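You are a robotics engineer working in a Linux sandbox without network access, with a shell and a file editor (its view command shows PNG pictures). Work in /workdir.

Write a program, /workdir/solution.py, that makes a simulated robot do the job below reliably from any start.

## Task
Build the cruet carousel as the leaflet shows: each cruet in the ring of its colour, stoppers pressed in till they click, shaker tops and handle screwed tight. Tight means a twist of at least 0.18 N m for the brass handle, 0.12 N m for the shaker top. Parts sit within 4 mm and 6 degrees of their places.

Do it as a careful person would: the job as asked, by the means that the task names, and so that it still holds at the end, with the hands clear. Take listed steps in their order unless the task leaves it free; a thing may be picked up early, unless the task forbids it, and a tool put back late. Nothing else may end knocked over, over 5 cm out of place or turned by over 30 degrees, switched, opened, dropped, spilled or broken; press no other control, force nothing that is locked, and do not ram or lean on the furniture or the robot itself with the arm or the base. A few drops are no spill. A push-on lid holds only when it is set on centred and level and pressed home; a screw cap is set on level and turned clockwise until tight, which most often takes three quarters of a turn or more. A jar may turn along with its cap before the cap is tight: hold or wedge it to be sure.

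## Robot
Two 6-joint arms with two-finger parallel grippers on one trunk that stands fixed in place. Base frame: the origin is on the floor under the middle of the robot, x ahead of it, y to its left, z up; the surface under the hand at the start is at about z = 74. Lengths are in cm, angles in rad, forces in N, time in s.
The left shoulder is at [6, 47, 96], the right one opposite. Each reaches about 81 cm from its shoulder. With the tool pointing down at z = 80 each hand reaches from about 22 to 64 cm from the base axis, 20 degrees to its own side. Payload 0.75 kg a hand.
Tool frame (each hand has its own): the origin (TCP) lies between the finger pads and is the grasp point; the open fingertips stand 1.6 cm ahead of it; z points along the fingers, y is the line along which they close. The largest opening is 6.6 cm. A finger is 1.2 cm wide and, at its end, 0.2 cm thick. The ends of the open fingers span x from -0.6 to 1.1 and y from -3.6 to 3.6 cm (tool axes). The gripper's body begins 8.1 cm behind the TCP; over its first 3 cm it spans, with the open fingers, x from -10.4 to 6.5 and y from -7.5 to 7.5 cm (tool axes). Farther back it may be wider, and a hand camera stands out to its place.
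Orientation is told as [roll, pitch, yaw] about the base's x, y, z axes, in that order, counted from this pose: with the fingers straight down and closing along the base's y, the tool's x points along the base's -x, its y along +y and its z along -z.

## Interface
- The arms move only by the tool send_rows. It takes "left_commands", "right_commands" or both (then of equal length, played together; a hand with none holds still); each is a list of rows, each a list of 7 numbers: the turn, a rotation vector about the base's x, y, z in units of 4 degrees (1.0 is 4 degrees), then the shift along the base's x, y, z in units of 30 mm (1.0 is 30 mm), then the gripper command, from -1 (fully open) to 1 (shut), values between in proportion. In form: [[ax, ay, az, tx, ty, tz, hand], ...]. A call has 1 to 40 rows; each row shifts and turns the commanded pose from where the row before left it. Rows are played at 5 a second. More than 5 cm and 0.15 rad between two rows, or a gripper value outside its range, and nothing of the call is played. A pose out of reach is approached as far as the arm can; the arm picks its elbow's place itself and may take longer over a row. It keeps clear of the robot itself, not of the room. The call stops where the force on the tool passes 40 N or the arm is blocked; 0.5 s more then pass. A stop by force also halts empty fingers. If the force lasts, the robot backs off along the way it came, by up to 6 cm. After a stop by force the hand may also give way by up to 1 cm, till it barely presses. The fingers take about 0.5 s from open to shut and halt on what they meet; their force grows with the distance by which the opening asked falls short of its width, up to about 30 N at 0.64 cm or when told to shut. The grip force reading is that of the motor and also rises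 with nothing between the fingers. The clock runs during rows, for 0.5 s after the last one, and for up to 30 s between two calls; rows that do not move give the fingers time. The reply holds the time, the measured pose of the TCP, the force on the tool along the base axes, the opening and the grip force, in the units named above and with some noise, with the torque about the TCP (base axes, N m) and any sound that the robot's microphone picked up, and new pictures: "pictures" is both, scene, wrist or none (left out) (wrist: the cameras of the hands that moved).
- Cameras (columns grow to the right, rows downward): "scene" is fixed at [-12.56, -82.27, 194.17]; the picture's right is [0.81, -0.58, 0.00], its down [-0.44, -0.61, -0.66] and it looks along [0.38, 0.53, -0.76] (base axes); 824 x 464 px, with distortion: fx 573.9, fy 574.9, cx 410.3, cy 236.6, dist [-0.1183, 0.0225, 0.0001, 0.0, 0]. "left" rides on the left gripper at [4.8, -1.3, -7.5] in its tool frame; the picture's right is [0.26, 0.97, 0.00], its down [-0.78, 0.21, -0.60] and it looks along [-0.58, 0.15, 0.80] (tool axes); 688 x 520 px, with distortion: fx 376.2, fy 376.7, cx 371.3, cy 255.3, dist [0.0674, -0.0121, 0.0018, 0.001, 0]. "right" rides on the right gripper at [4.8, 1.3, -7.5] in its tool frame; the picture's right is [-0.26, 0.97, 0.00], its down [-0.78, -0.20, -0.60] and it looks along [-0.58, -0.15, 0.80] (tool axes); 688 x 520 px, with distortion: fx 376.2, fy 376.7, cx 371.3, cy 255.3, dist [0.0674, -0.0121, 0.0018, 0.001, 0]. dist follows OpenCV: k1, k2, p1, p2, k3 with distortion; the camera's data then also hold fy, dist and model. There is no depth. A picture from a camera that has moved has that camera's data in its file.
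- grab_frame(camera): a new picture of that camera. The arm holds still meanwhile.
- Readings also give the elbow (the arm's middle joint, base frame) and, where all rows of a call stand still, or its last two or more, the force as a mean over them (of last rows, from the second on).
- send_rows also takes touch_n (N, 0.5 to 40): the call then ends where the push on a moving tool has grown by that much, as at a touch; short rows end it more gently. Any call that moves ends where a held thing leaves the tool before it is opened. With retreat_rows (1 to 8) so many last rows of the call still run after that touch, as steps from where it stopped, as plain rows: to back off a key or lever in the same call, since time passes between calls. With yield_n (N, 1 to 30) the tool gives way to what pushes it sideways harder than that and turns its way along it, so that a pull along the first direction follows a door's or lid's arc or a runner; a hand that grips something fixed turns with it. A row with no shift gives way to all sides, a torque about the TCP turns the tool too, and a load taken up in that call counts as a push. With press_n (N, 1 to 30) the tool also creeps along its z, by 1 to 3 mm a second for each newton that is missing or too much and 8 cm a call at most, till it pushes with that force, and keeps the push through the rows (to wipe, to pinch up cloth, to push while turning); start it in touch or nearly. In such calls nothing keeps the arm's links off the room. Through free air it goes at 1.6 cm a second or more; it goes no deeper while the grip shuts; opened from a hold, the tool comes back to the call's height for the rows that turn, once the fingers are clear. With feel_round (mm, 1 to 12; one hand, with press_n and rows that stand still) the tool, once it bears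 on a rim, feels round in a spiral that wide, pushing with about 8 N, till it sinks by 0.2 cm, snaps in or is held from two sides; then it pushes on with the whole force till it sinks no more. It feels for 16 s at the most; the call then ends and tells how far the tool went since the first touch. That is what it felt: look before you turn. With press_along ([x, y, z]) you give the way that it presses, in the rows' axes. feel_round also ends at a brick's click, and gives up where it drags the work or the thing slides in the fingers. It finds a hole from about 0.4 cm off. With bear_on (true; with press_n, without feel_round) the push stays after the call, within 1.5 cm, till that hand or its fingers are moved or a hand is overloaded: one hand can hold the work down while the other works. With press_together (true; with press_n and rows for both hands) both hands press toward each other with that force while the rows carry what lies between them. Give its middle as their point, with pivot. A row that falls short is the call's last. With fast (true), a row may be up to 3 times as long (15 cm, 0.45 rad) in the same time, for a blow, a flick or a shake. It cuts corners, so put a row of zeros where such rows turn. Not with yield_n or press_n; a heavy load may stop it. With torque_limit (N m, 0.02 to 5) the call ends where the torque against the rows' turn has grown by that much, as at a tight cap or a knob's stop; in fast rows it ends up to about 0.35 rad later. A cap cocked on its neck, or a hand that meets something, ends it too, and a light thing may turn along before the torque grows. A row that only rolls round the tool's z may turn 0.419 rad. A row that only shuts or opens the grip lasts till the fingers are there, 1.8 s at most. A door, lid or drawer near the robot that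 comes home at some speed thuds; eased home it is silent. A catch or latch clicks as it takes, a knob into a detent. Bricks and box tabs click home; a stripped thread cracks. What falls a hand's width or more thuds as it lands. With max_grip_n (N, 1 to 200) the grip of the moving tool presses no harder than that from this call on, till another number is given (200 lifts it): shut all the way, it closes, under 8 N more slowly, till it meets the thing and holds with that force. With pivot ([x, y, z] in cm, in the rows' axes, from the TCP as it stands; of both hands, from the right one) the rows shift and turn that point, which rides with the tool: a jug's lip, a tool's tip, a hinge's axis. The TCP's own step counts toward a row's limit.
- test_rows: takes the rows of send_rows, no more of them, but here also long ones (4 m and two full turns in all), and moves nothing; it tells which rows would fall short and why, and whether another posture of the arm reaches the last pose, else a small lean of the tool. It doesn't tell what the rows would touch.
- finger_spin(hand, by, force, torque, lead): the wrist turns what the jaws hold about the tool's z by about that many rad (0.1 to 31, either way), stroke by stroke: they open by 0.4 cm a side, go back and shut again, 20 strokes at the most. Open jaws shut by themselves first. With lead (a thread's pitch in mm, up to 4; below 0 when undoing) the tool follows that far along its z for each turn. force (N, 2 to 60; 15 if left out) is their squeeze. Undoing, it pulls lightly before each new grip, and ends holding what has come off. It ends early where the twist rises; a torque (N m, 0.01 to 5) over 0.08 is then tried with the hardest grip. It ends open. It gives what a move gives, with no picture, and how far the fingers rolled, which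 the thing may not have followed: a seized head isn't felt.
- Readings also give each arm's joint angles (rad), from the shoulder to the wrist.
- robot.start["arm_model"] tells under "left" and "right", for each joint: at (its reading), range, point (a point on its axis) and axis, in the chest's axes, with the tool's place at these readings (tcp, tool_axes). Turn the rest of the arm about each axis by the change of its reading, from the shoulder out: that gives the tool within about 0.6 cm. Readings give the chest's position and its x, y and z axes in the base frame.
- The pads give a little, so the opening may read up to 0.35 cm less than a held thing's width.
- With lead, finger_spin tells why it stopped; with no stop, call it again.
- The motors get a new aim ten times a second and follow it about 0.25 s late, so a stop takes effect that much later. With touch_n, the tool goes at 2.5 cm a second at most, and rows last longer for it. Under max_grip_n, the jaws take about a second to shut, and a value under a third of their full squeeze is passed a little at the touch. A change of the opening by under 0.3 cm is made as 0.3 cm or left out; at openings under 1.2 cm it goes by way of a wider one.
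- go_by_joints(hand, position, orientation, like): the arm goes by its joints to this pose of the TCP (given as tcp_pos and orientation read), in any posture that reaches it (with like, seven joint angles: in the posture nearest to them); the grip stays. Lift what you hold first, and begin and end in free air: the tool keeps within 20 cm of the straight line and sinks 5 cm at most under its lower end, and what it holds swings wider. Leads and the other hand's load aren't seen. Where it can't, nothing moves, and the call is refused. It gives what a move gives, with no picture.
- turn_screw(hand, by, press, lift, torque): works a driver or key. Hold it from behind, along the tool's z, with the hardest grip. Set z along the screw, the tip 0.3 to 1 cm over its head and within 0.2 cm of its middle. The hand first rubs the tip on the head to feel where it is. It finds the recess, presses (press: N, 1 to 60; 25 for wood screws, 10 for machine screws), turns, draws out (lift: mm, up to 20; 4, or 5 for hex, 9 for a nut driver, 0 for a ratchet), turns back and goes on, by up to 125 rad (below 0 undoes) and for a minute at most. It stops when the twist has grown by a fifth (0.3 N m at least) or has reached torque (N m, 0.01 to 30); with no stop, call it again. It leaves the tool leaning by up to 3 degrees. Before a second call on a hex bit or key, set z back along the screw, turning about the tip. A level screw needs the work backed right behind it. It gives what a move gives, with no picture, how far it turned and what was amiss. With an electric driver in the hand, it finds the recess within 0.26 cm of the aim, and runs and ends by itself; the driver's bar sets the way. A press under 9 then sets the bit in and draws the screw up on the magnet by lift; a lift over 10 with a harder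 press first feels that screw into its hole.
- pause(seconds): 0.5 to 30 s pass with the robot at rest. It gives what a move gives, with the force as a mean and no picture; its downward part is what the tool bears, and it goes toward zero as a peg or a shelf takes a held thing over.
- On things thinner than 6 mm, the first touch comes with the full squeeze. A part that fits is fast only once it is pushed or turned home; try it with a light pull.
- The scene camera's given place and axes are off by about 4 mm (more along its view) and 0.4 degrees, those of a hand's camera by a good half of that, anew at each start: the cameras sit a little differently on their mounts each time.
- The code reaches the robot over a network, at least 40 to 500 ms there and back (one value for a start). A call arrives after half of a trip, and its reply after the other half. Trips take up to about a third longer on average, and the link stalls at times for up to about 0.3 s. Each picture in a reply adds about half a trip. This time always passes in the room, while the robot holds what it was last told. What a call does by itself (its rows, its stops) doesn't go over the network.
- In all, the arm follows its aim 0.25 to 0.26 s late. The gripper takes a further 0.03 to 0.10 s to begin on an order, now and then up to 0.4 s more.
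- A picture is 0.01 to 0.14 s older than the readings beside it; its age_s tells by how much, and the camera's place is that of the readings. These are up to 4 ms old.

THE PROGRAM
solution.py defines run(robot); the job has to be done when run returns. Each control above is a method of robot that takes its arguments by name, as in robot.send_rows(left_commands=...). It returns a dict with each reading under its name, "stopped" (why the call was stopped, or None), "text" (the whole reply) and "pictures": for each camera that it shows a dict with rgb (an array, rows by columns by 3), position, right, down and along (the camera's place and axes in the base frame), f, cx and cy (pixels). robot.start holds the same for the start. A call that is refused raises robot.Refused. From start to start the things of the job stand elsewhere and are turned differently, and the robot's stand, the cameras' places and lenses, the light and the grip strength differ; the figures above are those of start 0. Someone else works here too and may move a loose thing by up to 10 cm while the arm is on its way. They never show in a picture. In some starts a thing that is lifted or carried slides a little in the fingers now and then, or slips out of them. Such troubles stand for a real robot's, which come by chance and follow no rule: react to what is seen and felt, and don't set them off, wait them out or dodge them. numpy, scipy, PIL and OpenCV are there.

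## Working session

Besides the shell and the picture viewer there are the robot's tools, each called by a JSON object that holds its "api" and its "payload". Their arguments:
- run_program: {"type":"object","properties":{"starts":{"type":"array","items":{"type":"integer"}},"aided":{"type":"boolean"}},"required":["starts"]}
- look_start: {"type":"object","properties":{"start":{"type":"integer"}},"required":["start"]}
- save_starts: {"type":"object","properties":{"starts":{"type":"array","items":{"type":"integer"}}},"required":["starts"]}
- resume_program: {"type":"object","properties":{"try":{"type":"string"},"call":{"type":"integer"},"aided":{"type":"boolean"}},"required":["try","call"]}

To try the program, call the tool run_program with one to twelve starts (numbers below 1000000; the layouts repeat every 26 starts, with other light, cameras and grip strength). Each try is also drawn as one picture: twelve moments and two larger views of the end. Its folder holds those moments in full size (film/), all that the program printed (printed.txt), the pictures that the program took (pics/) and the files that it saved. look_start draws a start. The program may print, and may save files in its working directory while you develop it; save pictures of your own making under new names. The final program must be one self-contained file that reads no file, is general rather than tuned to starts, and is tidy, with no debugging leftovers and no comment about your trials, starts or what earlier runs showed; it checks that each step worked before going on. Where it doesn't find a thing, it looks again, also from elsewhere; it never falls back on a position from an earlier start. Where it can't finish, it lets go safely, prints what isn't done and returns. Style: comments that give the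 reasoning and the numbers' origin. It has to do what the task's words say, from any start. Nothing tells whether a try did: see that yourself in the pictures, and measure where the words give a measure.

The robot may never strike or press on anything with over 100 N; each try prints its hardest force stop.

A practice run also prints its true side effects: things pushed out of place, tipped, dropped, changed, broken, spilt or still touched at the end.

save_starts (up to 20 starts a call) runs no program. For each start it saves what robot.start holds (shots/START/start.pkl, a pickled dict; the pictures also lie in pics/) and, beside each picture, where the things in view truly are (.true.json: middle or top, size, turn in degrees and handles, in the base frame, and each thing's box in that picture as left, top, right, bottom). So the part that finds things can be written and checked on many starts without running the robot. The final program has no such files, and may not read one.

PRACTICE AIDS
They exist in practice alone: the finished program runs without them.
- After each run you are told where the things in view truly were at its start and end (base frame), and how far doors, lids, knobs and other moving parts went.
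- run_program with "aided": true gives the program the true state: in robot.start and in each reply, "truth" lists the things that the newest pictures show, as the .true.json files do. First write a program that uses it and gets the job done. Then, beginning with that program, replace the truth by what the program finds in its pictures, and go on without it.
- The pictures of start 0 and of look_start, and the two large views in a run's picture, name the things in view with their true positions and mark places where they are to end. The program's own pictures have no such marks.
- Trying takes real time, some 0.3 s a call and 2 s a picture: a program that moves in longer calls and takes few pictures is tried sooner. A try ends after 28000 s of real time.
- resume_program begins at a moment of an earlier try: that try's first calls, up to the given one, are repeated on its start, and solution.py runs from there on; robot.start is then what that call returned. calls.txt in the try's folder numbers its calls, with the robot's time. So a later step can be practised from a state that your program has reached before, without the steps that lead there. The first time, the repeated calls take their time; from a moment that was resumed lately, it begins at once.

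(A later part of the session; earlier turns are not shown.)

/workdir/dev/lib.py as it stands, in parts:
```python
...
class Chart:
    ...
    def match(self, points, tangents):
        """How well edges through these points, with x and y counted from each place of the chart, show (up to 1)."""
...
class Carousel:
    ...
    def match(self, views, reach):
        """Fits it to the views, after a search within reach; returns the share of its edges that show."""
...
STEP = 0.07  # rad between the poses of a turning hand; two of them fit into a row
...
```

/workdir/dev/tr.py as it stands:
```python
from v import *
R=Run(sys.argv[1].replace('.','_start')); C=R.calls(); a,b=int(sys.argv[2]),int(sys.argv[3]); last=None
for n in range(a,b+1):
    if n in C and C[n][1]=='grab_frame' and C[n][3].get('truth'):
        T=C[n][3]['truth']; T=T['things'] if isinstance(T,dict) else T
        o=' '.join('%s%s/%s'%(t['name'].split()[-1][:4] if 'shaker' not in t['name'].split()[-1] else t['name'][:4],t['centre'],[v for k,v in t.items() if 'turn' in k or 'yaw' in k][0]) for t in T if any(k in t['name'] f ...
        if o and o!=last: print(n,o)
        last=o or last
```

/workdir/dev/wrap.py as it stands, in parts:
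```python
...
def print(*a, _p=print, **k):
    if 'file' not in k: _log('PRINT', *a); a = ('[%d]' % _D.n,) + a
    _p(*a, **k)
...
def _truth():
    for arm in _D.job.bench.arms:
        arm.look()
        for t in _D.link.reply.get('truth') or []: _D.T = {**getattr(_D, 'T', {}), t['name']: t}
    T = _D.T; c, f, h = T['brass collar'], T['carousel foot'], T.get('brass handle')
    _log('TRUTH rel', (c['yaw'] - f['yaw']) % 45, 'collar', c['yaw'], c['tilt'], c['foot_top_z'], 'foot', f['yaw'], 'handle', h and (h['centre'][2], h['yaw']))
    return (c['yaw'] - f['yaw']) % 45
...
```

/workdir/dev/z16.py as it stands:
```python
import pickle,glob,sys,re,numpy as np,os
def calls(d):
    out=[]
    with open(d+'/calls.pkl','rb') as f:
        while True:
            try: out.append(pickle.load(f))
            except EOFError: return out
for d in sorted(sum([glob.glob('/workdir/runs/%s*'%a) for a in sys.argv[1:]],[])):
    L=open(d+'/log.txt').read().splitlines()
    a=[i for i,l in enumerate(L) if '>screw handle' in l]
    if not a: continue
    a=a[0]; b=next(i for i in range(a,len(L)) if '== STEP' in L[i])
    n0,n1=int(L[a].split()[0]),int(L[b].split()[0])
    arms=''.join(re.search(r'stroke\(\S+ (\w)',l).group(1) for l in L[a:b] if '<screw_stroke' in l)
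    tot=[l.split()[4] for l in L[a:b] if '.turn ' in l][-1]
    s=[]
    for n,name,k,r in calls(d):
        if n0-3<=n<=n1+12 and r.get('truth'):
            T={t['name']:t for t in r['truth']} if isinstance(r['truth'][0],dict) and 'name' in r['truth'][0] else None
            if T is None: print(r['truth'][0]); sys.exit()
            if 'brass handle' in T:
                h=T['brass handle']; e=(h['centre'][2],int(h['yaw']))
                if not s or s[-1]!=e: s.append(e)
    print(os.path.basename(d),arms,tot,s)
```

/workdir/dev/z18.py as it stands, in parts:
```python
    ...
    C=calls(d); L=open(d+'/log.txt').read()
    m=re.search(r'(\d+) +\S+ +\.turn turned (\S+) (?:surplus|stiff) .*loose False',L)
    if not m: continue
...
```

```bash
cd /workdir/dev; grep -n -E "STEP|PRINT|>miss|>spot|<spot|>pick|\.shut" ../runs/037_start27/log.txt | cut -c1-170 | sed -n 1,120p; python tr.py 037.27 1 465 ball | cut -c1-250
```

```text
1:   0    0.0 == STEP 0 find the parts cpu 0 MB 103 min 0.0
3:  52   88.6  >spot v soy 1
4:  52   88.6  <spot [soy[ 52.7  -27.07  74.5 ]] cpu 12
5:  52   88.6  >spot v vinegar 1
6:  52   88.6  <spot [vinegar[ 38.64 -43.2   74.5 ]] 
7:  52   88.6  >spot v chilli 1
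8:  52   88.6  <spot [chilli[ 45.09 -20.38  74.5 ]] 
9:  52   88.6  >spot v salt 1
10:  52   88.6  <spot [salt[ 45.92 -28.99  74.5 ]] 
11:  52   88.6  >spot v pepper 1
12:  52   88.6  <spot [pepper[ 38.59 -18.78  74.5 ]] 
13:  52   88.6  >spot v collar 1
14:  52   88.6  <spot [collar[40.1  38.78 74.5 ]] 
15:  52   88.6  >spot v soy 1
16:  52   88.6  <spot [soy[ 52.71 -27.08  74.5 ]] 
17:  52   88.6  >spot v vinegar 1
18:  52   88.6  <spot [vinegar[ 38.65 -43.23  74.5 ]] 
19:  52   88.6  >spot v chilli 1
20:  52   88.6  <spot [chilli[ 45.09 -20.39  74.5 ]] 
21:  52   88.6  >spot v salt 1
22:  52   88.6  <spot [salt[ 45.92 -29.01  74.5 ]] 
23:  52   88.6  >spot v pepper 1
24:  52   88.6  <spot [pepper[ 38.58 -18.79  74.5 ]] 
25:  52   88.6  >spot v handle 1
26:  52   88.6  <spot [handle[46.48 37.52 74.5 ]] 
27:  52   88.6  >spot v lid 1
28:  52   88.6  <spot [lid[ 39.72 -29.01  74.5 ]] 
29:  52   88.6  >spot v top 2
30:  52   88.6  <spot [top[ 37.   -36.62  74.5 ] top[ 27.53 -41.06  74.5 ]] 
31:  52   88.6  >spot v collar 1
32:  52   88.6  <spot [collar[40.08 38.81 74.5 ]] 
33:  52   88.6  >spot v stopper 2
34:  52   88.6  <spot [stopper[ 53.39 -19.97  74.5 ] stopper[ 31.88 -18.53  74.5 ]] 
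35:  52   88.6  >spot v ball 6
36:  52   88.6  <spot [6] 
39:  52   88.6 == STEP 1 place the foot cpu 52 MB 277 min 5.3
48:  60  130.6  .shut w 1.18 grip 32.0
51:  64  138.9 == STEP 2 check cpu 52 MB 277 min 6.1
61:  75  154.3 == STEP 3 mount a cage cpu 53 MB 277 min 6.4
63:  75  154.3  >pick cage[ 49.46 -39.1   74.5 ] plan(2.39 r 0.00)
68:  81  164.7   .shut w 2.64 grip 31.4
83:  96  188.1 == STEP 4 mount a ball cpu 54 MB 277 min 7.4
85:  96  188.1  >pick ball[27.01 14.96 74.5 ] plan(2.11 l 0.00)
91: 103  207.1   .shut w 1.83 grip 19.0
105: 117  225.4 == STEP 5 mount a ball cpu 58 MB 277 min 8.4
107: 117  225.4  >pick ball[26.99 19.54 74.5 ] plan(2.10 l 0.00)
112: 123  241.7   .shut w 1.83 grip 18.9
126: 137  257.4 == STEP 6 mount a ball cpu 63 MB 277 min 9.3
128: 137  257.4  >pick ball[27.02 24.2  74.5 ] plan(2.02 l 0.00)
133: 143  273.8   .shut w 1.83 grip 19.2
147: 157  292.3 == STEP 7 mount a ball cpu 67 MB 277 min 10.3
149: 157  292.3  >pick ball[27.02 28.79 74.5 ] plan(1.93 l 0.00)
154: 163  308.9   .shut w 1.83 grip 19.1
168: 177  327.5 == STEP 8 mount a ball cpu 72 MB 277 min 11.4
170: 177  327.5  >pick ball[29.59 33.68 74.5 ] plan(2.01 l 0.00)
176: 184  341.9   .shut w 1.83 grip 18.5
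190: 198  361.2 == STEP 9 mount a ball cpu 74 MB 277 min 12.4
203: 207  383.7   .shut w 2.73 grip 32.3
218: 223  423.8   .shut w 2.70 grip 32.0
223: 229  431.6  >pick ball[33.66 38.53 74.5 ] plan(2.21 l 0.00)
228: 235  445.0   .shut w 1.83 grip 18.9
266: 269  489.4 == STEP 10 check cpu 80 MB 277 min 16.5
286: 280  506.3  >miss ball[34.68  3.57 75.55]
291: 280  506.3 == STEP 11 mount a ball cpu 82 MB 277 min 17.0
295: 291  531.0 >spot v ball 1
313: 291  531.0 <spot [] 
315: 322  576.5 >spot v ball 1
316: 322  576.5 <spot [] cpu 3
317: 322  576.5 PRINT Looking again, since a ball can't be found.
318: 322  576.5 == STEP 12 check cpu 86 MB 277 min 19.1
341: 332  592.9 == STEP 13 mount a ball cpu 87 MB 277 min 19.6
345: 343  616.7 >spot v ball 1
358: 343  616.7 <spot [] 
359: 343  616.7 >spot v platter 1
360: 343  616.7 <spot [] 
361: 343  616.7 >spot v collar 1
376: 343  616.7 <spot [] 
377: 343  616.7 >spot v handle 1
422: 343  616.7 <spot [] cpu 5
423: 343  616.7 >spot v pepper 1
469: 343  616.7 <spot [] cpu 5
470: 343  616.7 >spot v salt 1
516: 343  616.7 <spot [] cpu 5
517: 343  616.7 >spot v chilli 1
562: 343  616.7 <spot [] cpu 5
563: 343  616.7 >spot v vinegar 1
612: 343  616.7 <spot [] cpu 4
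613: 343  616.7 >spot v soy 1
662: 343  616.7 <spot [] cpu 4
663: 343  616.7 >spot v lid 1
695: 343  616.7 <spot [] cpu 7
696: 343  616.7 >spot v stopper 1
750: 343  616.7 <spot [stopper[32.69 -0.33 78.13]/180deg] cpu 4
751: 343  616.7 >spot v stopper 1
799: 343  616.7 <spot [] cpu 4
800: 343  616.7 >spot v top 1
844: 343  616.7 <spot [] cpu 4
845: 343  616.7 >spot v top 1
889: 343  616.7 <spot [] cpu 4
891: 374  691.2 >spot v ball 1
892: 374  691.2 <spot [] cpu 2
893: 374  691.2 >spot v platter 1
894: 374  691.2 <spot [platter[43.97 22.68 74.5 ]] 
895: 374  691.2 >spot v collar 1
896: 374  691.2 <spot [collar[40.06 38.82 74.5 ]] 
897: 374  691.2 >spot v handle 1
898: 374  691.2 <spot [handle[46.48 37.53 74.5 ]] 
899: 374  691.2 >spot v pepper 1
900: 374  691.2 <spot [pepper[ 38.6  -18.78  74.5 ]] cpu 23
901: 374  691.2 >spot v salt 1
902: 374  691.2 <spot [salt[ 45.93 -28.99  74.5 ]] 
903: 374  691.2 >spot v chilli 1
904: 374  691.2 <spot [chilli[ 45.08 -20.38  74.5 ]] 
905: 374  691.2 >spot v vinegar 1
906: 374  691.2 <spot [vinegar[ 38.67 -43.21  74.5 ]] 
907: 374  691.2 >spot v soy 1
908: 374  691.2 <spot [soy[ 52.71 -27.05  74.5 ]] 
909: 374  691.2 >spot v lid 1
910: 374  691.2 <spot [lid[ 39.72 -29.01  74.5 ]] 
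911: 374  691.2 >spot v stopper 1
2 cage[48.6, -39.0, 75.4]/-90.0 ball[33.0, 38.5, 75.5]/160.0 ball[28.9, 33.7, 75.5]/-120.0 ball[26.3, 28.8, 75.5]/-90.0 ball[26.3, 24.2, 75.5]/-90.0 ball[26.3, 19.6, 75.5]/-90.0 ball[26.3, 15.0, 75.5]/-90.0
86 cage[32.2, -0.5, 85.2]/-45.0 ball[33.0, 38.5, 75.5]/160.0 ball[28.9, 33.7, 75.5]/-120.0 ball[26.3, 28.8, 75.5]/-90.0 ball[26.3, 24.2, 75.5]/-90.0 ball[26.3, 19.6, 75.5]/-90.0 ball[26.3, 15.0, 75.5]/-90.0
95 cage[32.0, -0.5, 76.5]/-45.0 ball[33.0, 38.5, 75.5]/160.0 ball[28.9, 33.7, 75.5]/-120.0 ball[26.3, 28.8, 75.5]/-90.0 ball[26.3, 24.2, 75.5]/-90.0 ball[26.3, 19.6, 75.5]/-90.0 ball[26.3, 15.0, 75.5]/-90.0
108 cage[32.0, -0.5, 76.5]/-45.0 ball[33.0, 38.5, 75.5]/160.0 ball[28.9, 33.7, 75.5]/-120.0 ball[26.3, 28.8, 75.5]/-90.0 ball[26.3, 24.2, 75.5]/-90.0 ball[26.3, 19.6, 75.5]/-90.0 ball[28.9, 2.5, 78.8]/0.0
116 cage[32.0, -0.5, 76.5]/-45.0 ball[33.0, 38.5, 75.5]/160.0 ball[28.9, 33.7, 75.5]/-120.0 ball[26.3, 28.8, 75.5]/-90.0 ball[26.3, 24.2, 75.5]/-90.0 ball[26.3, 19.6, 75.5]/-90.0 ball[28.7, 2.8, 76.6]/2.0
128 cage[32.0, -0.5, 76.5]/-45.0 ball[33.0, 38.5, 75.5]/160.0 ball[28.9, 33.7, 75.5]/-120.0 ball[26.3, 28.8, 75.5]/-90.0 ball[26.3, 24.2, 75.5]/-90.0 ball[33.4, 3.7, 78.9]/0.0 ball[28.7, 2.8, 76.6]/2.0
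136 cage[32.0, -0.4, 76.5]/-45.0 ball[33.0, 38.5, 75.5]/160.0 ball[28.9, 33.7, 75.5]/-120.0 ball[26.3, 28.8, 75.5]/-90.0 ball[26.3, 24.2, 75.5]/-90.0 ball[33.1, 4.1, 76.6]/0.0 ball[28.7, 2.8, 76.6]/2.0
148 cage[32.0, -0.4, 76.5]/-45.0 ball[33.0, 38.5, 75.5]/160.0 ball[28.9, 33.7, 75.5]/-120.0 ball[26.3, 28.8, 75.5]/-90.0 ball[27.5, -1.6, 78.6]/-17.0 ball[33.1, 4.1, 76.6]/0.0 ball[28.7, 2.8, 76.6]/2.0
156 cage[32.0, -0.4, 76.5]/-44.0 ball[33.0, 38.5, 75.5]/160.0 ball[28.9, 33.7, 75.5]/-120.0 ball[26.3, 28.8, 75.5]/-90.0 ball[27.6, -1.7, 76.6]/-18.0 ball[33.2, 4.1, 76.6]/-3.0 ball[28.7, 2.8, 76.6]/2.0
168 cage[32.0, -0.4, 76.5]/-44.0 ball[33.0, 38.5, 75.5]/160.0 ball[28.9, 33.7, 75.5]/-120.0 ball[36.8, 0.4, 78.9]/-16.0 ball[27.6, -1.7, 76.6]/-18.0 ball[33.2, 4.1, 76.6]/-3.0 ball[28.7, 2.8, 76.6]/2.0
176 cage[32.0, -0.4, 76.5]/-44.0 ball[33.0, 38.5, 75.5]/160.0 ball[28.9, 33.7, 75.5]/-120.0 ball[36.5, 0.8, 76.6]/-17.0 ball[27.6, -1.7, 76.6]/-18.0 ball[33.2, 4.1, 76.6]/-3.0 ball[28.7, 2.8, 76.6]/2.0
189 cage[32.0, -0.4, 76.5]/-44.0 ball[33.0, 38.5, 75.5]/160.0 ball[30.8, -4.9, 78.5]/-179.0 ball[36.5, 0.8, 76.6]/-17.0 ball[27.6, -1.7, 76.6]/-18.0 ball[33.2, 4.1, 76.6]/-3.0 ball[28.7, 2.8, 76.6]/2.0
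197 cage[32.0, -0.4, 76.5]/-45.0 ball[33.0, 38.5, 75.5]/160.0 ball[30.9, -4.9, 76.6]/-174.0 ball[36.5, 0.8, 76.6]/-17.0 ball[27.6, -1.7, 76.6]/-18.0 ball[33.2, 4.1, 76.6]/-3.0 ball[28.7, 2.8, 76.6]/2.0
213 cage[32.0, -0.3, 76.5]/95.0 ball[33.0, 38.5, 75.5]/160.0 ball[35.8, 2.3, 76.6]/-29.0 ball[27.8, 1.6, 76.6]/160.0 ball[36.2, -2.2, 76.6]/144.0 ball[28.2, -3.0, 76.6]/-169.0 ball[32.4, -4.9, 76.6]/105.0
228 cage[32.0, -0.4, 76.5]/58.0 ball[33.0, 38.5, 75.5]/160.0 ball[36.6, -0.4, 76.6]/90.0 ball[29.8, 3.7, 76.6]/126.0 ball[34.2, -4.4, 76.6]/139.0 ball[27.4, -0.3, 76.6]/-111.0 ball[29.6, -4.3, 76.6]/40.0
240 cage[32.0, -0.4, 76.5]/58.0 ball[30.0, 3.5, 78.7]/161.0 ball[36.6, -0.4, 76.6]/90.0 ball[29.8, 3.7, 76.6]/126.0 ball[34.2, -4.4, 76.6]/139.0 ball[27.4, -0.3, 76.6]/-111.0 ball[29.6, -4.3, 76.6]/40.0
250 cage[32.0, -0.3, 76.5]/65.0 ball[29.1, 4.0, 78.8]/155.0 ball[36.5, 0.1, 76.6]/96.0 ball[29.4, 3.5, 76.6]/139.0 ball[34.6, -4.1, 76.6]/154.0 ball[27.4, -0.8, 76.6]/-101.0 ball[30.0, -4.6, 76.6]/25.0
255 cage[32.0, -0.3, 76.5]/65.0 ball[29.4, 3.4, 79.8]/155.0 ball[36.6, 0.1, 76.6]/95.0 ball[29.4, 3.5, 76.6]/138.0 ball[34.6, -4.1, 76.6]/154.0 ball[27.4, -0.8, 76.6]/-101.0 ball[30.0, -4.6, 76.6]/25.0
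260 cage[32.1, -0.4, 76.5]/65.0 ball[29.5, 3.4, 79.7]/155.0 ball[36.6, 0.1, 76.6]/94.0 ball[29.5, 3.4, 76.6]/131.0 ball[34.6, -4.1, 76.6]/154.0 ball[27.4, -0.8, 76.6]/-100.0 ball[30.1, -4.6, 76.6]/25.0
268 cage[32.1, -0.4, 76.5]/65.0 ball[24.3, 40.7, 75.6]/-103.0 ball[36.7, 0.0, 76.6]/94.0 ball[29.5, 3.3, 76.6]/139.0 ball[34.7, -4.2, 76.6]/155.0 ball[27.5, -0.8, 76.6]/-96.0 ball[30.1, -4.6, 76.6]/24.0
```

```bash
cd /workdir/dev; W=170 ./lg 037.27 196 295 | cut -c1-200; cat ../src/k_carousel.py
```

```text
 198 361.2 fit foot 0.60 cage 0.63 ball 0.00 ball 0.00 ball 0.69 ball 0.51 ball 0.97 [-0.4 0.1 0.2]
 198 361.2 fit ball 1.01 [-0.2 -0.4 0. ]
 198 361.2 .measure ball True off [-0.2 -0.4 0. ] tilt 0.0
 198 361.2 == STEP 9 mount a ball cpu 74 MB 277 min 12.4
 198 361.2 >spin 2.86 0.50
 198 361.2 >spin_stroke 2.86 [cage[32.79 -0.44 75.55]]
 198 361.2 <spin_stroke stroke(2.86 l cage 2.86 [32.55 -0.19 78.3 ]/0.00) 
 198 361.2 >carry stroke(2.86 l cage 2.86 [32.55 -0.19 78.3 ]/0.00) 0.00
 198 361.2 >hover_over L cage[32.79 -0.44 75.55] [42] 4.40
 200 368.5 .watch R[ 33.56 -20.3 90.18]/0.55
 203 375.1 fit foot 0.62 cage 0.72 ball 1.04 ball 1.10 ball 0.93 ball 0.78 ball 1.00 [ 0.2 -0.4 0.4]
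 203 375.1 <hover_over [-0.06 0.04 0.04] 
 204 376.7 .push L miss [ 0.5 -1.7 -4.2] F [ 2.9 -3.6 -2.5] z 86.44
 205 380.7 .push L miss [-1.9 -0.5 6.4] F [ 0.9 -1.4 2.5] z 78.94
 206 382.2 .push L miss [-0.3 0.4 -1.6] F [-5.7 8.4 1. ] z 78.44
 207 383.7 .shut w 2.73 grip 32.3
 209 394.1 .bear L miss [-0.3 0.5 -0.7] F [-4. 7.6 1.5] n 42 f 0 w 2.54 tw -0.013
 214 398.6 fit foot 0.54 cage 0.66 ball 0.98 ball 1.06 ball 0.92 ball 1.04 ball -0.07 [0.3 0.3 0.5]
 214 398.6 >spin_stroke -0.62 [cage[32.76 -0.37 75.6 ]]
 214 398.6 <spin_stroke stroke(0.62 l cage -0.62 [33.11 -0.37 78.35]/0.00) 
 214 398.6 >carry stroke(0.62 l cage -0.62 [33.11 -0.37 78.35]/0.00) 0.00
 214 398.6 >hover_over L cage[32.76 -0.37 75.6 ] [10] 4.40
 216 410.7 .watch R[13.59 -4.97 90.21]/0.55
 219 414.8 fit foot 0.41 cage 0.52 ball 0.86 ball 1.03 ball 0.89 ball 0.98 ball -0.04 [0.2 0.1 0.5]
 219 414.8 <hover_over [0.02 0.01 0. ] 
 220 416.4 .push L miss [ 0.3 -2.3 -5.7] F [-0.1 -1.9 -3.8] z 86.45
 221 420.3 .push L miss [1.2 1.1 6.9] F [-0.2 -0.9 2.3] z 78.95
 222 422.3 .push L miss [ 1.2 1.3 -0.3] F [-5.2 10. 1.4] z 78.45
 223 423.8 .shut w 2.70 grip 32.0
 224 427.1 .bear L miss [ 1.2 -0.5 1.1] F [-2.4 2.6 1.1] n 10 f 0 w 2.70 tw -0.037
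 229 431.6 fit foot 0.45 cage 0.58 ball 0.96 ball 1.06 ball 0.87 ball 0.97 ball 0.02 [-0.2 -0.2 0.5]
 229 431.6 >mount ball[33.66 38.53 74.5 ] seat[30.54 3.65 75.59] plan(2.21 l 0.00)
 229 431.6 >pick ball[33.66 38.53 74.5 ] plan(2.21 l 0.00)
 231 437.6 fit ball 0.88 [ 0. -0.6 0. ]
 232 441.2 .push L miss [-1.8 -0.6 -0.9] F [ 1.6 -0.1 2.6] z 79.30
 233 442.6 .push L miss [-2. -0.4 -0.7] F [-1. 0.7 2.4] z 77.30
 234 443.6 .push L miss [-1.5 -0.2 -0.7] F [-4. 2. 1.5] z 76.80
 235 445.0 .shut w 1.83 grip 18.9
 236 446.0 >insert L seat[30.54 3.65 75.59] .
 237 449.9 .watch R[ 19.73 -12.49 91.23]/0.55
 239 456.1 .approach L miss [ 2.7 -1.1 0.9] F [ 1.5 -1.1 2.5] z 79.78
 241 456.1 fit foot 0.51 cage 0.59 ball 1.00 ball 1.08 ball 0.89 ball 1.09 ball 0.20 [-0.3 -0.2 0.1]
 241 456.1 fit ball 1.19 foot 0.51 cage 0.64 ball 1.01 ball 1.08 ball 0.91 ball 1.09 ball 0.19 [ 0. -0.3 -0. ] [-0.1 0. 0. ]
 241 456.1 .look True hold [ 0.31 -0.01 2.19] tilt 0.3 w 1.83
 242 458.4 .approach L miss [ 3.9 -1.7 5.8] F [ 2.9 -3.3 9.6] z 79.07
 243 459.9 .approach L miss [ 4.9 -0.5 5.1] F [ 4.7 -3.7 12.3] z 79.07
 244 461.5 .approach L miss [2.2 1.7 5.1] F [ 0.8 0.9 12.8] z 79.07
 245 463.1 .approach L miss [5. 4.4 1.4] F [ 0.5 5. 12.2] z 79.07
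 246 465.0 .approach L miss [ 3. -1.3 2.3] F [ 4.3 -1.5 13.5] z 79.07
 247 466.8 .approach L miss [-0.1 -1.8 2.7] F [ 2.9 -1. 13. ] z 79.07
 248 468.1 .push L miss [-6.2 -4.2 3.2] F [-0.1 0.4 16.1] z 78.22
 249 470.3 .approach L miss [-7.4 3.1 -8.9] F [ 0.9 -2. 2.1] z 79.72
 251 470.3 fit foot 0.55 cage 0.51 ball 0.92 ball 0.99 ball 0.86 ball 1.08 ball 0.16 [-0. -0.1 -0.1]
 251 470.3 fit ball 0.78 foot 0.57 cage 0.51 ball 0.92 ball 0.97 ball 0.89 ball 1.07 ball 0.18 [ 0. -0.2 -0.3] [ 0. -0. 0.]
 251 470.3 .look True hold [ 0.3 -0.01 2.22] tilt 1.2 w 1.61
 252 472.8 .approach L miss [ 1.8 -0.3 -0.2] F [ 0.9 -1.5 1.2] z 79.11
 253 473.7 .push L miss [ 1.4 -2. 4.1] F [ 3. -1.8 7.1] z 78.26
 254 475.9 .approach L miss [ 0.1 -0.3 0.4] F [ 1.2 -1.7 1.8] z 79.76
 256 475.9 fit foot 0.52 cage 0.53 ball 1.05 ball 1.04 ball 1.03 ball 1.14 ball 0.09 [ 0.3 -0.1 0. ]
 256 475.9 fit ball 0.27 foot 0.53 cage 0.54 ball 1.04 ball 1.03 ball 1.03 ball 1.15 ball 0.11 [-0.5 -0. -0. ] [ 0. -0. 0.]
 256 475.9 fit ball 0.29 foot 0.53 cage 0.53 ball 1.04 ball 1.03 ball 1.03 ball 1.15 ball 0.09 [-0.4 -0. -0.1] [-0. -0. -0.]
 256 475.9 .look True hold [ 0.32 -0.06 2.23] tilt 0.3 w 1.61
 257 478.4 .approach L miss [-1. 0.4 -1.1] F [-0.8 1.4 0.3] z 79.10
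 258 479.4 .push L miss [ 0.9 -1.9 4. ] F [-0.9 0.7 7.3] z 78.25
 259 481.6 .approach L miss [ 0.2 -0.6 -0.2] F [-0.5 -1.1 2.6] z 79.75
 261 481.6 fit foot 0.60 cage 0.64 ball 0.94 ball 1.05 ball 0.94 ball 1.13 ball 0.10 [-0.2 0.2 0.4]
 261 481.6 fit ball 0.41 foot 0.60 cage 0.65 ball 0.95 ball 1.06 ball 0.93 ball 1.13 ball 0.09 [ 0. -0.3 -0. ] [ 0. -0. 0.]
 261 481.6 .look True hold [ 0.29 -0.07 2.23] tilt 0.3 w 1.61
 262 484.1 .approach L miss [ 0.5 -0.3 0.3] F [ 0.6 -0.3 3.3] z 79.17
 263 485.1 .push L miss [-0.1 -2.7 2.8] F [ 1.7 -4. 8.5] z 78.32
 264 485.8 .push L miss [-0.2 -2.4 3.6] F [-0.1 -0.6 8.6] z 78.22
 269 489.4 fit foot 0.57 cage 0.60 ball 0.94 ball 1.00 ball 0.98 ball 1.09 ball 0.11 ball 1.09 [0. 0.3 0.5]
 269 489.4 fit ball 1.07 [ 0.4 -0.4 0. ]
 269 489.4 .measure ball True off [ 0.4 -0.4 0. ] tilt 0.0
 269 489.4 == STEP 10 check cpu 80 MB 277 min 16.5
 280 506.3 fit foot 0.63 cage 0.64 ball 0.97 ball 1.03 ball 1.00 ball 1.06 ball -0.04 ball 1.08 [-0.1 -0.2 0.8]
 280 506.3 fit ball 1.00 [ 0.3 -0.3 0. ]
 280 506.3 .measure ball True off [ 0.3 -0.3 0. ] tilt 0.0
 280 506.3 fit ball 1.04 [-0.1 0.7 0. ]
 280 506.3 .measure ball True off [-0.1 0.7 0. ] tilt 0.0
 280 506.3 fit ball 1.00 [ 0.2 -0.2 0. ]
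 280 506.3 .measure ball True off [ 0.2 -0.2 0. ] tilt 0.0
 280 506.3 fit ball 1.09 [-0.2 0.2 0. ]
 280 506.3 .measure ball True off [-0.2 0.2 0. ] tilt 0.0
 280 506.3 fit ball -0.01 [-0.5 -0.7 0. ]
 280 506.3 .measure ball False off [-0.5 -0.7 0. ] tilt 0.0
 280 506.3 >miss ball[34.68 3.57 75.55]
 280 506.3 fit ball 1.06 [ 0.1 -0.2 0. ]
 280 506.3 .measure ball True off [ 0.1 -0.2 0. ] tilt 0.0
 280 506.3 fit ball -0.01 [-0.4 -0.7 0. ]
 280 506.3 .measure ball False off [-0.4 -0.7 0. ] tilt 0.0
 280 506.3 == STEP 11 mount a ball cpu 82 MB 277 min 17.0
 291 531.0 >spot v ball 1
 291 531.0 fit ball 0.01 [0.7 0.3 0. ]
 291 531.0 fit ball 0.03 [ 0.5 -0.3 0. ]
 291 531.0 fit ball -0.01 [ 0.2 -0.1 0. ]
 291 531.0 fit ball -0.01 [-0.5 -0.4 0. ]
 291 531.0 fit ball 0.01 [0.6 0.4 0. ]
 291 531.0 fit ball 0.01 [-0.4 -0.1 0. ]
 291 531.0 fit ball 0.01 [-0.5 0.2 0. ]
 291 531.0 fit ball 0.00 [-0.7 -0.3 0. ]
 291 531.0 fit ball 0.00 [0.2 0.5 0. ]
 291 531.0 fit ball 0.01 [ 0.5 -0.4 0. ]
 291 531.0 fit ball 0.02 [-0.1 0.2 0. ]
 291 531.0 fit ball 0.06 [0.6 0.7 0. ]
 291 531.0 fit ball 0.01 [ 0.1 -0.1 0. ]
 291 531.0 fit ball 0.19 [0.2 0.3 0. ]
 291 531.0 fit ball 0.14 [-0.2 0.1 0. ]
 291 531.0 fit ball 0.08 [-0.1 0.3 0. ]
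 291 531.0 fit ball 0.11 [ 0.6 -0.2 0. ]
 291 531.0 <spot [] 


# Per kind (cm): the height of its seat over its host's underside, the heights over the seat at which
# it can catch on the way down, how high it stays when merely set on, and how well it has to be lined up.
FITS = {
    "cage": (1.55, (7.6, 5.3), 0.0, 0.14),
    "ball": (0.0, (1.0,), 0.0, 0.2),
    "platter": (3.55, (5.6, 3.3), 0.0, 0.14),
    "collar": (6.88, (2.27,), 0.0, 0.09),
    "handle": (7.68, (1.47,), 0.74, 0.09),
    **dict.fromkeys(CRUETS, (1.03, (0.77,), 0.0, 0.14)),
    "lid": (4.12, (0.68,), 0.0, 0.09),
    "stopper": (6.72, (0.9,), 0.1, 0.09),
    "top": (4.66, (1.34,), 0.51, 0.09),
}
HOSTS = {"lid": ("chilli",), "stopper": ("soy", "vinegar"), "top": ("salt", "pepper")}


class Seat:
    """The place of one part on its host."""

    def __init__(self, kind, host, offset):
        height, self.catches, self.proud, self.tolerance = FITS[kind]
        self.host, self.offset = host, offset + UP * height
        # It is pushed a little onto its rest; a ball is dropped, as the fingers reach below its middle.
        self.lowest = 0.4 if kind == "ball" else self.proud - 0.25
        # From above, heights err by up to 4 mm; a cruet that has caught on its ring stands 8 mm high.
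        self.highest = self.proud + (0.5 if kind in CRUETS else 0.3)
        self.loose = self.proud > 0  # it has yet to be screwed down, pressed in or righted
        self.turned, self.jams = 0.0, 0  # how far its part has been screwed down (rad); how often that has jammed
        self.shows, self.doubted = True, False  # whether its part showed at the last review; was ever seen too high

    def place(self, above=0.0):
        return self.host.pose.apply(self.offset) + UP * above

    def holds(self, thing):
        """Whether a thing sits in it: by the task's 4 mm and 6 degrees, but for a thread not yet screwed down."""
        x, y, z = thing.pose.p - self.place()
        return math.hypot(x, y) < 0.4 and -0.3 < z < self.highest and thing.pose.tilt() < 0.1

    def leans(self, thing):
        """Whether a thing is both off to the side and aslant, as it is on a host that leans by 5 degrees or more."""
        return np.linalg.norm((thing.pose.p - self.place())[:2]) > 0.4 and thing.pose.tilt() > 0.07


class Carousel:
    """The foot and the parts on it. They are taken to spin as one with the rotor: the cage, later the platter."""

    def __init__(self, bench):
        self.bench, self.foot = bench, None
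        self.seats = {}
        self.covered = {}  # the same for the parts that the platter hides
        self.rotor = None
        self.rings = None  # the cruet that belongs in each of the platter's rings

    def parts(self):
        return [self.foot, *self.seats]

    def lacks(self, kind):
        """How many parts of a kind are still to be mounted."""
        return COUNTS[kind] - sum(part.kind == kind for part in (*self.covered, *self.seats))

    def open_seats(self, kind):
        if kind == "ball":
            spots = [(self.rotor, offset) for _, offset in self.rotor.pieces[1:]]
        elif kind in CRUETS:
            spots = [(self.rotor, self.rotor.pieces[1 + self.rings.index(kind)][1])]
        else:
            spots = [(part, np.zeros(3)) for part in self.parts() if part.kind in HOSTS.get(kind, ("foot",))]
        taken = [seat.place() for part, seat in self.seats.items() if part.kind == kind]
        seats = [Seat(kind, *spot) for spot in spots]
        return [seat for seat in seats if all(np.linalg.norm(seat.place() - place) > 1.0 for place in taken)]

    def add(self, thing, seat):
        if thing.kind in DECKS:
            self.covered, self.seats, self.rotor = self.seats, {}, thing
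            self.bench.things = [other for other in self.bench.things if other not in self.covered]
            self.foot.pose = Pose(self.foot.pose.p, thing.pose.R)
        self.seats[thing] = seat
        self.arrange()

    def remove(self, thing):
        del self.seats[thing]
        if thing is self.rotor:
            self.covered, self.seats, self.rotor = {}, self.covered, next(iter(self.covered), None)
            self.bench.things += self.seats

    def takes(self, views, thing, seat):
        """Counts a part as mounted if the views show the carousel with the part in its seat."""
        before = self.foot.pose
        self.add(thing, seat)
        if not (self.see(views) and self.measure(views, thing, seat) and seat.holds(thing)):
            self.remove(thing)
            self.foot.pose = before
        self.arrange()
        return thing in self.seats

    def spin(self):
        return self.foot.pose.yaw()

    def arrange(self, spin=0.0):
        """Stands the foot level on the table, spun on by an angle, and puts each part at its seat."""
        x, y, _ = self.foot.pose.p
        R = turn(UP * (self.spin() + spin))
        self.foot.pose = Pose([x, y, TABLE], R)
        for thing, seat in self.seats.items():
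            thing.pose = Pose(seat.place(seat.proud), R)

    @contextlib.contextmanager
    def spun(self, angle):
        """Imagines it spun on by an angle."""
        self.arrange(angle)
        yield
        self.arrange(-angle)

    def find_spin(self, views, reach):
        """Spins it by up to reach to where it matches best; in sectors, as outlines change with the spin."""
        trials, fine = [], np.outer(np.arange(-13, 14) * 0.008, [0, 0, 0, 0, 0, 1])
        for sector in np.arange(-round(reach / 0.2), round(reach / 0.2) + 1) * 0.2:
            with self.spun(sector):
                twist, score = best_twist(self.parts(), fine, views, self.bench.things)
            trials.append((score - 0.03 * abs(sector), sector + twist[5]))
        self.arrange(max(trials)[1])

    def see(self, views):
        """Finds its place, close to where it was, and its spin; tells whether it shows there."""
        before = self.foot.pose
        for reach in (0.0, 2.5):
            if self.match(views, reach) > SEEN:
                return True
            self.foot.pose = before
            self.arrange()
            for view in views:
                view.update()
        return False

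    def match(self, views, reach):
        """Fits it to the views, after a search within reach; returns the share of its edges that show."""
        self.arrange()
        parts, things = self.parts(), self.bench.things
        if reach:  # by the discs' rims alone, which look the same at any spin
            rims = [Thing(part.kind, part.pose, rims_only=True) for part in parts if part.kind in DECKS]
            shift = best_twist(rims, shift_grid(X_AXIS, Y_AXIS, reach, 0.1), views, things)[0]
            self.foot.pose = self.foot.pose.moved(shift)
        if self.rotor:
            self.find_spin(views, math.pi / (len(self.rotor.pieces) - 1))
        # Play in the wrist puts each view off by up to 6 mm of its own.
        self.arrange()
        shifts = [best_twist(parts, shift_grid(X_AXIS, Y_AXIS, 0.72, 0.08), [view], things)[0][:3] for view in views]
        for view, shift in zip(views, shifts):
            view.shift(shifts[0] - shift)
        self.foot.pose = self.foot.pose.shifted(shifts[0])
        self.find_spin(views, 0.0)
        if self.rings:
            self.count_rings(views)
        shares = fit([(parts, (0.2, 0.2, 0.05, 0.01, 0.01, 0.02))], views, things, (4, 3, 2), True)
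        return shares[self.rotor or self.foot]

    def measure(self, views, thing, seat):
        """Finds a part that should be at its seat, by itself; tells whether it shows there."""
        things = self.bench.things
        thing.pose = Pose(seat.place(seat.proud), turn(UP * thing.pose.yaw()))
        if thing.kind == "ball":
            return fit([([thing], (0.1, 0.1, 0, 0, 0, 0))], views, things, (5, 3, 2, 2), True)[thing] > SEEN
        if thing.kind in DECKS:
            find_spin(thing, views)
        start, rises = thing.pose, np.arange(-0.1, seat.catches[-1] + 0.3, 0.04) - seat.proud
        scan([thing], np.outer(rises, [0, 0, 1, 0, 0, 0]), views, things)
        share = fit([([thing], (0.15, 0.15, 0.15, 0.03, 0.03, 0.03))], views, things, (5, 3, 2, 2), True)[thing]
        if share < SURE and thing.kind not in DECKS:  # it may sit askew; but a wide search finds more by chance
            found, thing.pose = thing.pose, start
            askew = self.find_askew(views, thing, rises[::3]) - 0.13
            share, thing.pose = max((share, found), (askew, thing.pose), key=lambda trial: trial[0])
        # The rims of an empty seat can pass for those of its part, so they must not show themselves.
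        return share > max(SEEN, showing_through(thing, seat.host, views, things) + 0.12)

    def find_askew(self, views, thing, rises):
        """Searches for a part up to 1 cm and 25 degrees off where it is thought to be; returns the share that shows."""
        things, level, trials = self.bench.things, thing.pose, []
        shifts = np.concatenate([shift_grid(X_AXIS, Y_AXIS, 1.0, 0.1) + np.r_[UP * rise, 0, 0, 0] for rise in rises])
        for tip in [np.zeros(3)] + [0.09 * math.sqrt(k) * heading(2.4 * k) for k in range(1, 20)]:
            thing.pose = level.moved(np.r_[-np.cross(tip, UP * thing.height / 2), tip])
            scan([thing], shifts, views, things)
            share = fit([([thing], (0.1, 0.1, 0.1, 0.06, 0.06, 0))], views, things, (5, 3, 2, 2))[thing]
            trials.append((share, thing.pose))
            if share > SURE + 0.1:
                break
        share, thing.pose = max(trials, key=lambda trial: trial[0])
        return share

    def ring_gaps(self, views, kinds):
        """For each ring, how unlike each of these cruets its colour is; zeros for one that does not show."""
        colours = [self.rotor.colours(views, self.bench.things, piece) for piece in range(1, 6)]
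        return np.array([[colour_gap(own, kind) if len(own) > 8 else 0.0 for kind in kinds] for own in colours])

    def read_rings(self, views):
        """Gives each ring the cruet of its colour."""
        gaps = self.ring_gaps(views, CRUETS)
        rings, cruets = linear_sum_assignment(gaps)
        if not (gaps.any(axis=1) & (gaps[rings, cruets] < 0.8)).all():
            raise Trouble("the rings' colours are unclear")
        self.rings = [CRUETS[k] for k in cruets]

    def count_rings(self, views):
        """Edges tell the spin only up to a fifth of a turn; the rings' colours tell the rest."""
        gaps = self.ring_gaps(views, self.rings)
        costs = [np.trace(np.roll(gaps, -fifths, axis=0)) for fifths in range(5)]
        if min(costs) < costs[0] - 0.8:
            self.arrange(np.argmin(costs) * 2 * math.pi / 5)

    def spin_to_face(self, point, arm):
        """The spin that brings a point on the rotor nearest to an arm."""
        x, y, _ = point - self.foot.pose.p
        return wrap(arm.bearing(self.foot.pose.p) + math.pi - math.atan2(y, x))
```

```bash
cd /workdir/dev; cat > z22.py <<'EOF'
import sys; A=sys.argv[1:]; sys.argv=['x']
exec(open('z16.py').read().split('for d in sorted')[0])
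rows=[]
for d in sorted(sum([glob.glob('/workdir/runs/%s*'%a) for a in A],[])):
    try: C=calls(d); L=open(d+'/log.txt').read().splitlines()
    except Exception: continue
    T={}; last={}
    for n,nm,kk,r in C:
        for t in r.get('truth') or []: last={**last,t['name']:t}
        T[n]=last
    inh=False; turned=0; seq=[]
    def flush():
        s=[x for x in seq if x[0]>34.8]
        if len(s)>2:
            t=T[s[0][2]]; c,f=t.get('brass collar'),t.get('carousel foot'); e=T[s[-1][2]]
            if c and f: rows.append(((c['yaw']-f['yaw'])%45,os.path.basename(d).replace('_start','.'),s[-1][0],e['brass collar']['yaw']-c['yaw'],' '.join('%d'%(100*x[1]) for x in s),c['yaw']%45))
    for l in L:
        if '>screw handle' in l: inh=True; flush(); seq=[]
        elif '>screw ' in l or '== STEP' in l:
            if inh: flush(); seq=[]
            inh=False
        if not inh: continue
        m=re.match(r' *(\d+) +\S+ +\.bear .* n (\d+) f 2 .* tw (\S+)',l)
        if m: seq.append([None,float(m.group(3)),int(m.group(1)),int(m.group(2))])
        m=re.search(r'\.turn turned (\S+)',l)
        if m:
            t=float(m.group(1))
            for x in seq[::-1]:
                if x[0] is not None: break
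                x[0]=t; t-=0.07*(1 if x[3]==1 else 2*x[3])
        if '.undo' in l: flush(); seq=[]
for r in sorted(rows): print('%2d %-8s end %.1f drag %4d | %s | abs %d'%r)
EOF
PYTHONPATH=.:$PYTHONPATH python z22.py 027 028 029 032 033 035 036 2>&1 | tail -90
```

```text
 0 033.95   end 38.9 drag  -18 | 3 5 8 3 0 0 1 2 2 8 13 17 22 32 47 | abs 8
 0 035.93   end 38.6 drag  -18 | 4 5 7 5 6 4 9 11 11 9 21 32 48 | abs 9
 2 032.55   end 39.1 drag  340 | 0 2 7 3 6 6 5 5 11 12 13 19 25 22 26 35 33 | abs 10
 4 029.29   end 36.6 drag   -2 | 4 1 3 34 28 35 43 | abs 12
 4 036.26   end 36.3 drag   -1 | 3 2 6 11 17 24 | abs 44
 4 036.28   end 39.1 drag  -22 | 4 0 8 5 8 9 6 7 13 13 15 13 15 20 31 38 35 43 | abs 34
 4 036.41   end 39.1 drag  -22 | 8 11 5 4 6 7 5 6 9 17 20 18 16 30 37 44 | abs 11
 4 036.71   end 38.4 drag  -19 | -6 -3 -9 -8 -6 -1 1 9 8 23 22 27 21 31 37 | abs 26
 5 027.20   end 36.8 drag   -4 | 4 5 4 11 17 24 26 27 36 39 46 | abs 25
 5 027.3    end 36.2 drag   -1 | 3 5 10 53 | abs 12
 5 028.15   end 39.4 drag  -23 | 4 4 3 4 4 0 3 5 9 13 11 7 20 17 17 26 31 36 28 19 26 30 41 | abs 29
 5 036.61   end 39.7 drag  -21 | -9 -11 -13 -14 -14 -1 -3 -7 4 4 26 9 16 21 22 36 29 22 12 23 26 36 | abs 15
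 6 032.62   end 36.5 drag   -1 | 8 2 5 28 37 33 31 | abs 22
 6 036.26   end 38.9 drag  -23 | 0 1 3 3 0 -2 -1 4 10 12 10 8 16 17 20 22 21 29 40 47 | abs 5
 6 036.33   end 36.0 drag   -2 | 7 9 11 11 6 38 | abs 37
 7 027.9    end 40.5 drag  338 | -14 -12 -9 -1 -5 -8 -8 -13 -8 5 -5 -10 -8 1 14 15 25 21 17 19 25 34 44 | abs 17
 7 032.66   end 39.1 drag  -21 | 2 7 5 5 4 0 1 2 6 10 10 8 26 28 19 22 27 37 | abs 22
 7 033.103  end 36.7 drag   -2 | 7 7 7 17 28 22 30 34 41 | abs 20
 8 028.25   end 39.1 drag  -22 | 2 4 4 4 -1 3 4 3 4 9 21 20 26 26 26 24 22 31 43 | abs 20
 8 029.31   end 39.4 drag  -25 | 5 0 1 2 0 5 5 6 3 15 12 13 12 16 14 22 14 17 24 26 34 31 | abs 21
 8 035.89   end 36.7 drag   -3 | 3 7 0 13 21 24 34 38 46 | abs 20
 8 036.33   end 39.2 drag  -23 | 3 3 2 1 4 6 1 5 1 11 8 18 21 18 21 19 17 24 35 41 | abs 39
 9 036.34   end 38.4 drag  -25 | 0 0 -2 -4 -4 -4 0 3 14 18 19 19 16 19 13 16 27 36 45 | abs 25
 9 036.63   end 38.2 drag  -23 | 5 2 5 4 7 6 15 16 17 25 21 23 20 21 28 42 | abs 23
10 028.22   end 38.7 drag   -8 | 6 7 4 6 0 0 3 0 5 10 23 28 41 | abs 32
10 036.63   end 38.9 drag  -24 | 4 2 4 6 4 0 6 5 0 11 13 13 14 23 17 21 20 22 25 29 39 | abs 24
14 028.21   end 39.0 drag  -24 | 4 3 4 3 1 3 7 3 5 12 16 23 33 29 29 28 26 16 25 22 32 24 | abs 35
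14 029.37   end 38.9 drag  -14 | 2 0 6 5 4 7 5 0 8 9 13 19 23 32 32 29 | abs 36
14 033.99   end 38.9 drag  -14 | 2 6 4 2 4 5 3 5 7 8 14 23 25 32 45 | abs 35
14 035.48   end 38.4 drag  -12 | 3 1 4 1 3 2 2 1 6 14 22 24 34 35 | abs 39
14 036.41   end 39.1 drag  -20 | 8 4 6 0 5 4 5 0 1 7 12 10 14 20 24 28 35 31 | abs 20
15 027.19   end 48.2 drag  -29 | -6 -7 -2 -1 -5 -6 -2 -1 -4 -3 -5 -6 -15 -14 -10 0 -2 -6 2 -4 -14 -8 -10 -9 -5 -7 -11 -9 -4 -14 -13 -7 -1 3 11 21 27 27 29 29 25 10 17 16 21 19 24 17 22 21 16 20 31 33 | abs 1
16 029.36   end 38.6 drag  -18 | 5 5 2 0 0 7 5 3 4 13 16 20 26 19 27 33 34 | abs 32
16 032.59   end 36.8 drag   -3 | 7 8 1 8 9 15 13 25 33 35 37 | abs 1
17 028.13   end 39.0 drag  -16 | 4 3 2 3 9 4 2 3 1 12 10 28 32 18 24 33 43 | abs 40
17 032.63   end 36.4 drag   -1 | 4 5 7 49 43 | abs 30
18 027.7    end 62.2 drag  -19 | 2 3 0 2 1 0 0 0 4 8 3 3 4 4 2 4 9 5 1 4 3 1 5 4 7 4 1 2 4 4 6 2 6 -2 0 2 4 7 0 6 4 9 4 1 8 1 3 2 3 3 3 3 7 4 3 4 7 7 1 3 3 3 5 0 3 5 5 3 4 9 6 8 10 29 30 35 47 | abs 4
18 029.44   end 36.2 drag   -3 | 3 1 12 22 29 36 42 | abs 8
19 036.34   end 35.8 drag    0 | 0 -1 17 27 | abs 35
20 027.2    end 53.5 drag  -19 | 7 2 3 3 6 9 2 7 4 9 3 6 4 10 3 9 4 3 4 7 4 2 0 6 7 7 4 8 6 8 5 2 6 6 0 3 1 5 6 6 6 7 5 5 5 4 0 1 3 5 13 13 22 38 41 | abs 6
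20 033.80   end 36.5 drag   -1 | 7 11 -2 6 42 38 49 | abs 7
20 036.26   end 38.8 drag  -20 | 0 8 5 5 10 7 9 5 13 6 13 21 27 35 42 | abs 18
20 036.28   end 38.9 drag  -18 | 9 1 4 3 0 6 2 3 8 8 17 22 30 27 34 25 | abs 5
20 036.38   end 36.3 drag   -1 | 8 7 5 25 | abs 40
21 029.52   end 36.2 drag   -2 | 4 6 22 24 34 46 | abs 17
21 033.78   end 36.5 drag   -1 | 4 3 1 40 32 46 | abs 19
21 033.98   end 36.4 drag   -1 | 1 7 4 48 47 | abs 9
21 036.33   end 38.9 drag  345 | 4 6 3 8 9 3 6 7 3 31 36 33 | abs 7
22 028.23   end 38.6 drag   -2 | 3 1 6 3 0 0 1 3 6 8 35 40 | abs 8
23 029.35   end 38.5 drag  -17 | -3 -10 -12 -6 -4 -6 3 2 23 26 26 19 26 40 | abs 28
23 036.38   end 38.6 drag  -17 | 0 3 8 7 5 5 5 9 9 9 33 43 | abs 43
24 036.57   end 35.5 drag   -2 | -8 -2 10 24 | abs 16
30 027.6    end 38.5 drag  -11 | 3 6 4 3 2 3 5 2 4 8 34 40 | abs 7
30 029.30   end 38.3 drag  -12 | 7 3 2 2 3 1 2 5 7 30 27 32 30 | abs 39
30 032.71   end 38.4 drag  -23 | -11 -1 -7 -5 -10 -4 2 21 14 22 24 23 27 18 18 24 28 39 | abs 4
30 035.27   end 38.6 drag  -25 | 6 4 4 3 0 5 0 8 9 10 10 13 14 14 16 15 12 17 26 35 32 35 | abs 44
30 035.39   end 38.9 drag  -23 | 0 3 4 4 2 3 4 1 6 12 14 19 18 22 16 19 20 30 37 31 | abs 8
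31 029.46   end 38.6 drag  -25 | 9 4 3 2 1 -1 0 6 10 14 15 17 19 12 13 14 11 15 28 37 40 | abs 8
31 032.60   end 38.6 drag  -13 | -1 1 -2 -3 -4 2 1 5 3 29 33 29 25 | abs 7
31 032.61   end 41.3 drag  -25 | -13 -10 -17 -9 -14 0 -10 -5 0 6 11 17 22 18 22 17 12 11 7 17 13 13 16 18 18 20 9 11 18 24 23 21 32 38 32 | abs 40
31 033.101  end 38.9 drag  -24 | 3 3 2 0 0 1 5 8 13 3 18 13 20 26 28 23 26 23 31 43 | abs 6
31 035.72   end 38.8 drag  -24 | 4 3 2 2 0 -2 1 5 13 18 22 17 21 17 18 27 33 44 | abs 9
32 028.14   end 39.1 drag  -23 | 2 7 4 3 4 0 3 -1 3 9 22 27 30 31 37 37 30 25 32 | abs 2
32 032.64   end 38.9 drag  -26 | 6 3 6 2 0 -1 0 5 11 4 19 19 21 21 20 21 21 19 28 39 51 | abs 6
33 027.12   end 57.1 drag    0 | 6 3 3 4 5 4 2 1 3 0 6 0 4 4 6 0 -1 0 4 2 3 5 10 8 5 5 -2 1 3 7 9 8 3 1 0 3 4 2 7 1 5 6 6 4 2 1 1 4 2 0 5 6 4 4 4 1 5 2 4 6 5 | abs 6
33 028.17   end 38.8 drag  -24 | 2 5 5 1 3 3 4 8 5 16 20 24 31 31 36 33 24 26 44 | abs 41
33 035.95   end 38.8 drag  -20 | 4 2 0 4 4 9 5 3 8 11 14 11 16 21 22 33 33 23 26 | abs 42
34 027.12   end 64.7 drag  -26 | 6 3 2 2 6 3 3 4 5 5 7 0 2 0 2 5 6 4 18 19 17 32 29 33 34 33 24 34 36 | abs 6
34 028.16   end 38.5 drag  -13 | 2 7 4 3 0 8 4 4 8 20 22 26 33 38 41 | abs 7
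34 035.42   end 38.6 drag  -14 | 2 8 4 0 3 4 1 8 1 12 18 18 24 36 31 24 | abs 6
37 029.45   end 39.2 drag  -13 | -8 -6 -4 -7 3 -6 0 0 6 21 22 20 22 24 33 32 26 22 15 16 26 34 | abs 20
37 032.57   end 39.0 drag  -17 | -5 -2 -13 -12 -9 -6 -2 12 6 10 21 21 36 18 20 19 32 13 23 27 32 26 | abs 32
37 033.96   end 38.8 drag  -12 | 4 5 9 6 2 1 -2 1 2 12 9 29 31 38 | abs 29
39 027.11   end 50.7 drag  -29 | 0 0 4 4 6 3 7 0 1 7 2 6 2 4 0 3 4 2 5 2 4 -3 3 5 2 7 5 4 3 4 4 6 6 2 3 1 3 4 9 5 11 11 19 27 27 37 37 34 28 24 11 18 16 21 28 | abs 7
40 035.50   end 38.9 drag  -16 | 5 0 7 3 3 5 2 4 1 7 20 22 25 25 40 38 | abs 21
40 036.38   end 36.4 drag   -1 | 0 0 3 19 20 31 | abs 15
41 035.32   end 38.8 drag  -15 | 2 7 1 4 3 6 1 6 6 8 16 31 32 40 | abs 20
42 033.82   end 38.9 drag  -16 | 3 3 1 4 0 0 1 7 11 12 6 30 41 45 | abs 6
42 033.93   end 39.0 drag  -19 | -1 2 6 1 0 1 0 3 0 6 12 11 18 18 26 33 35 | abs 6
```

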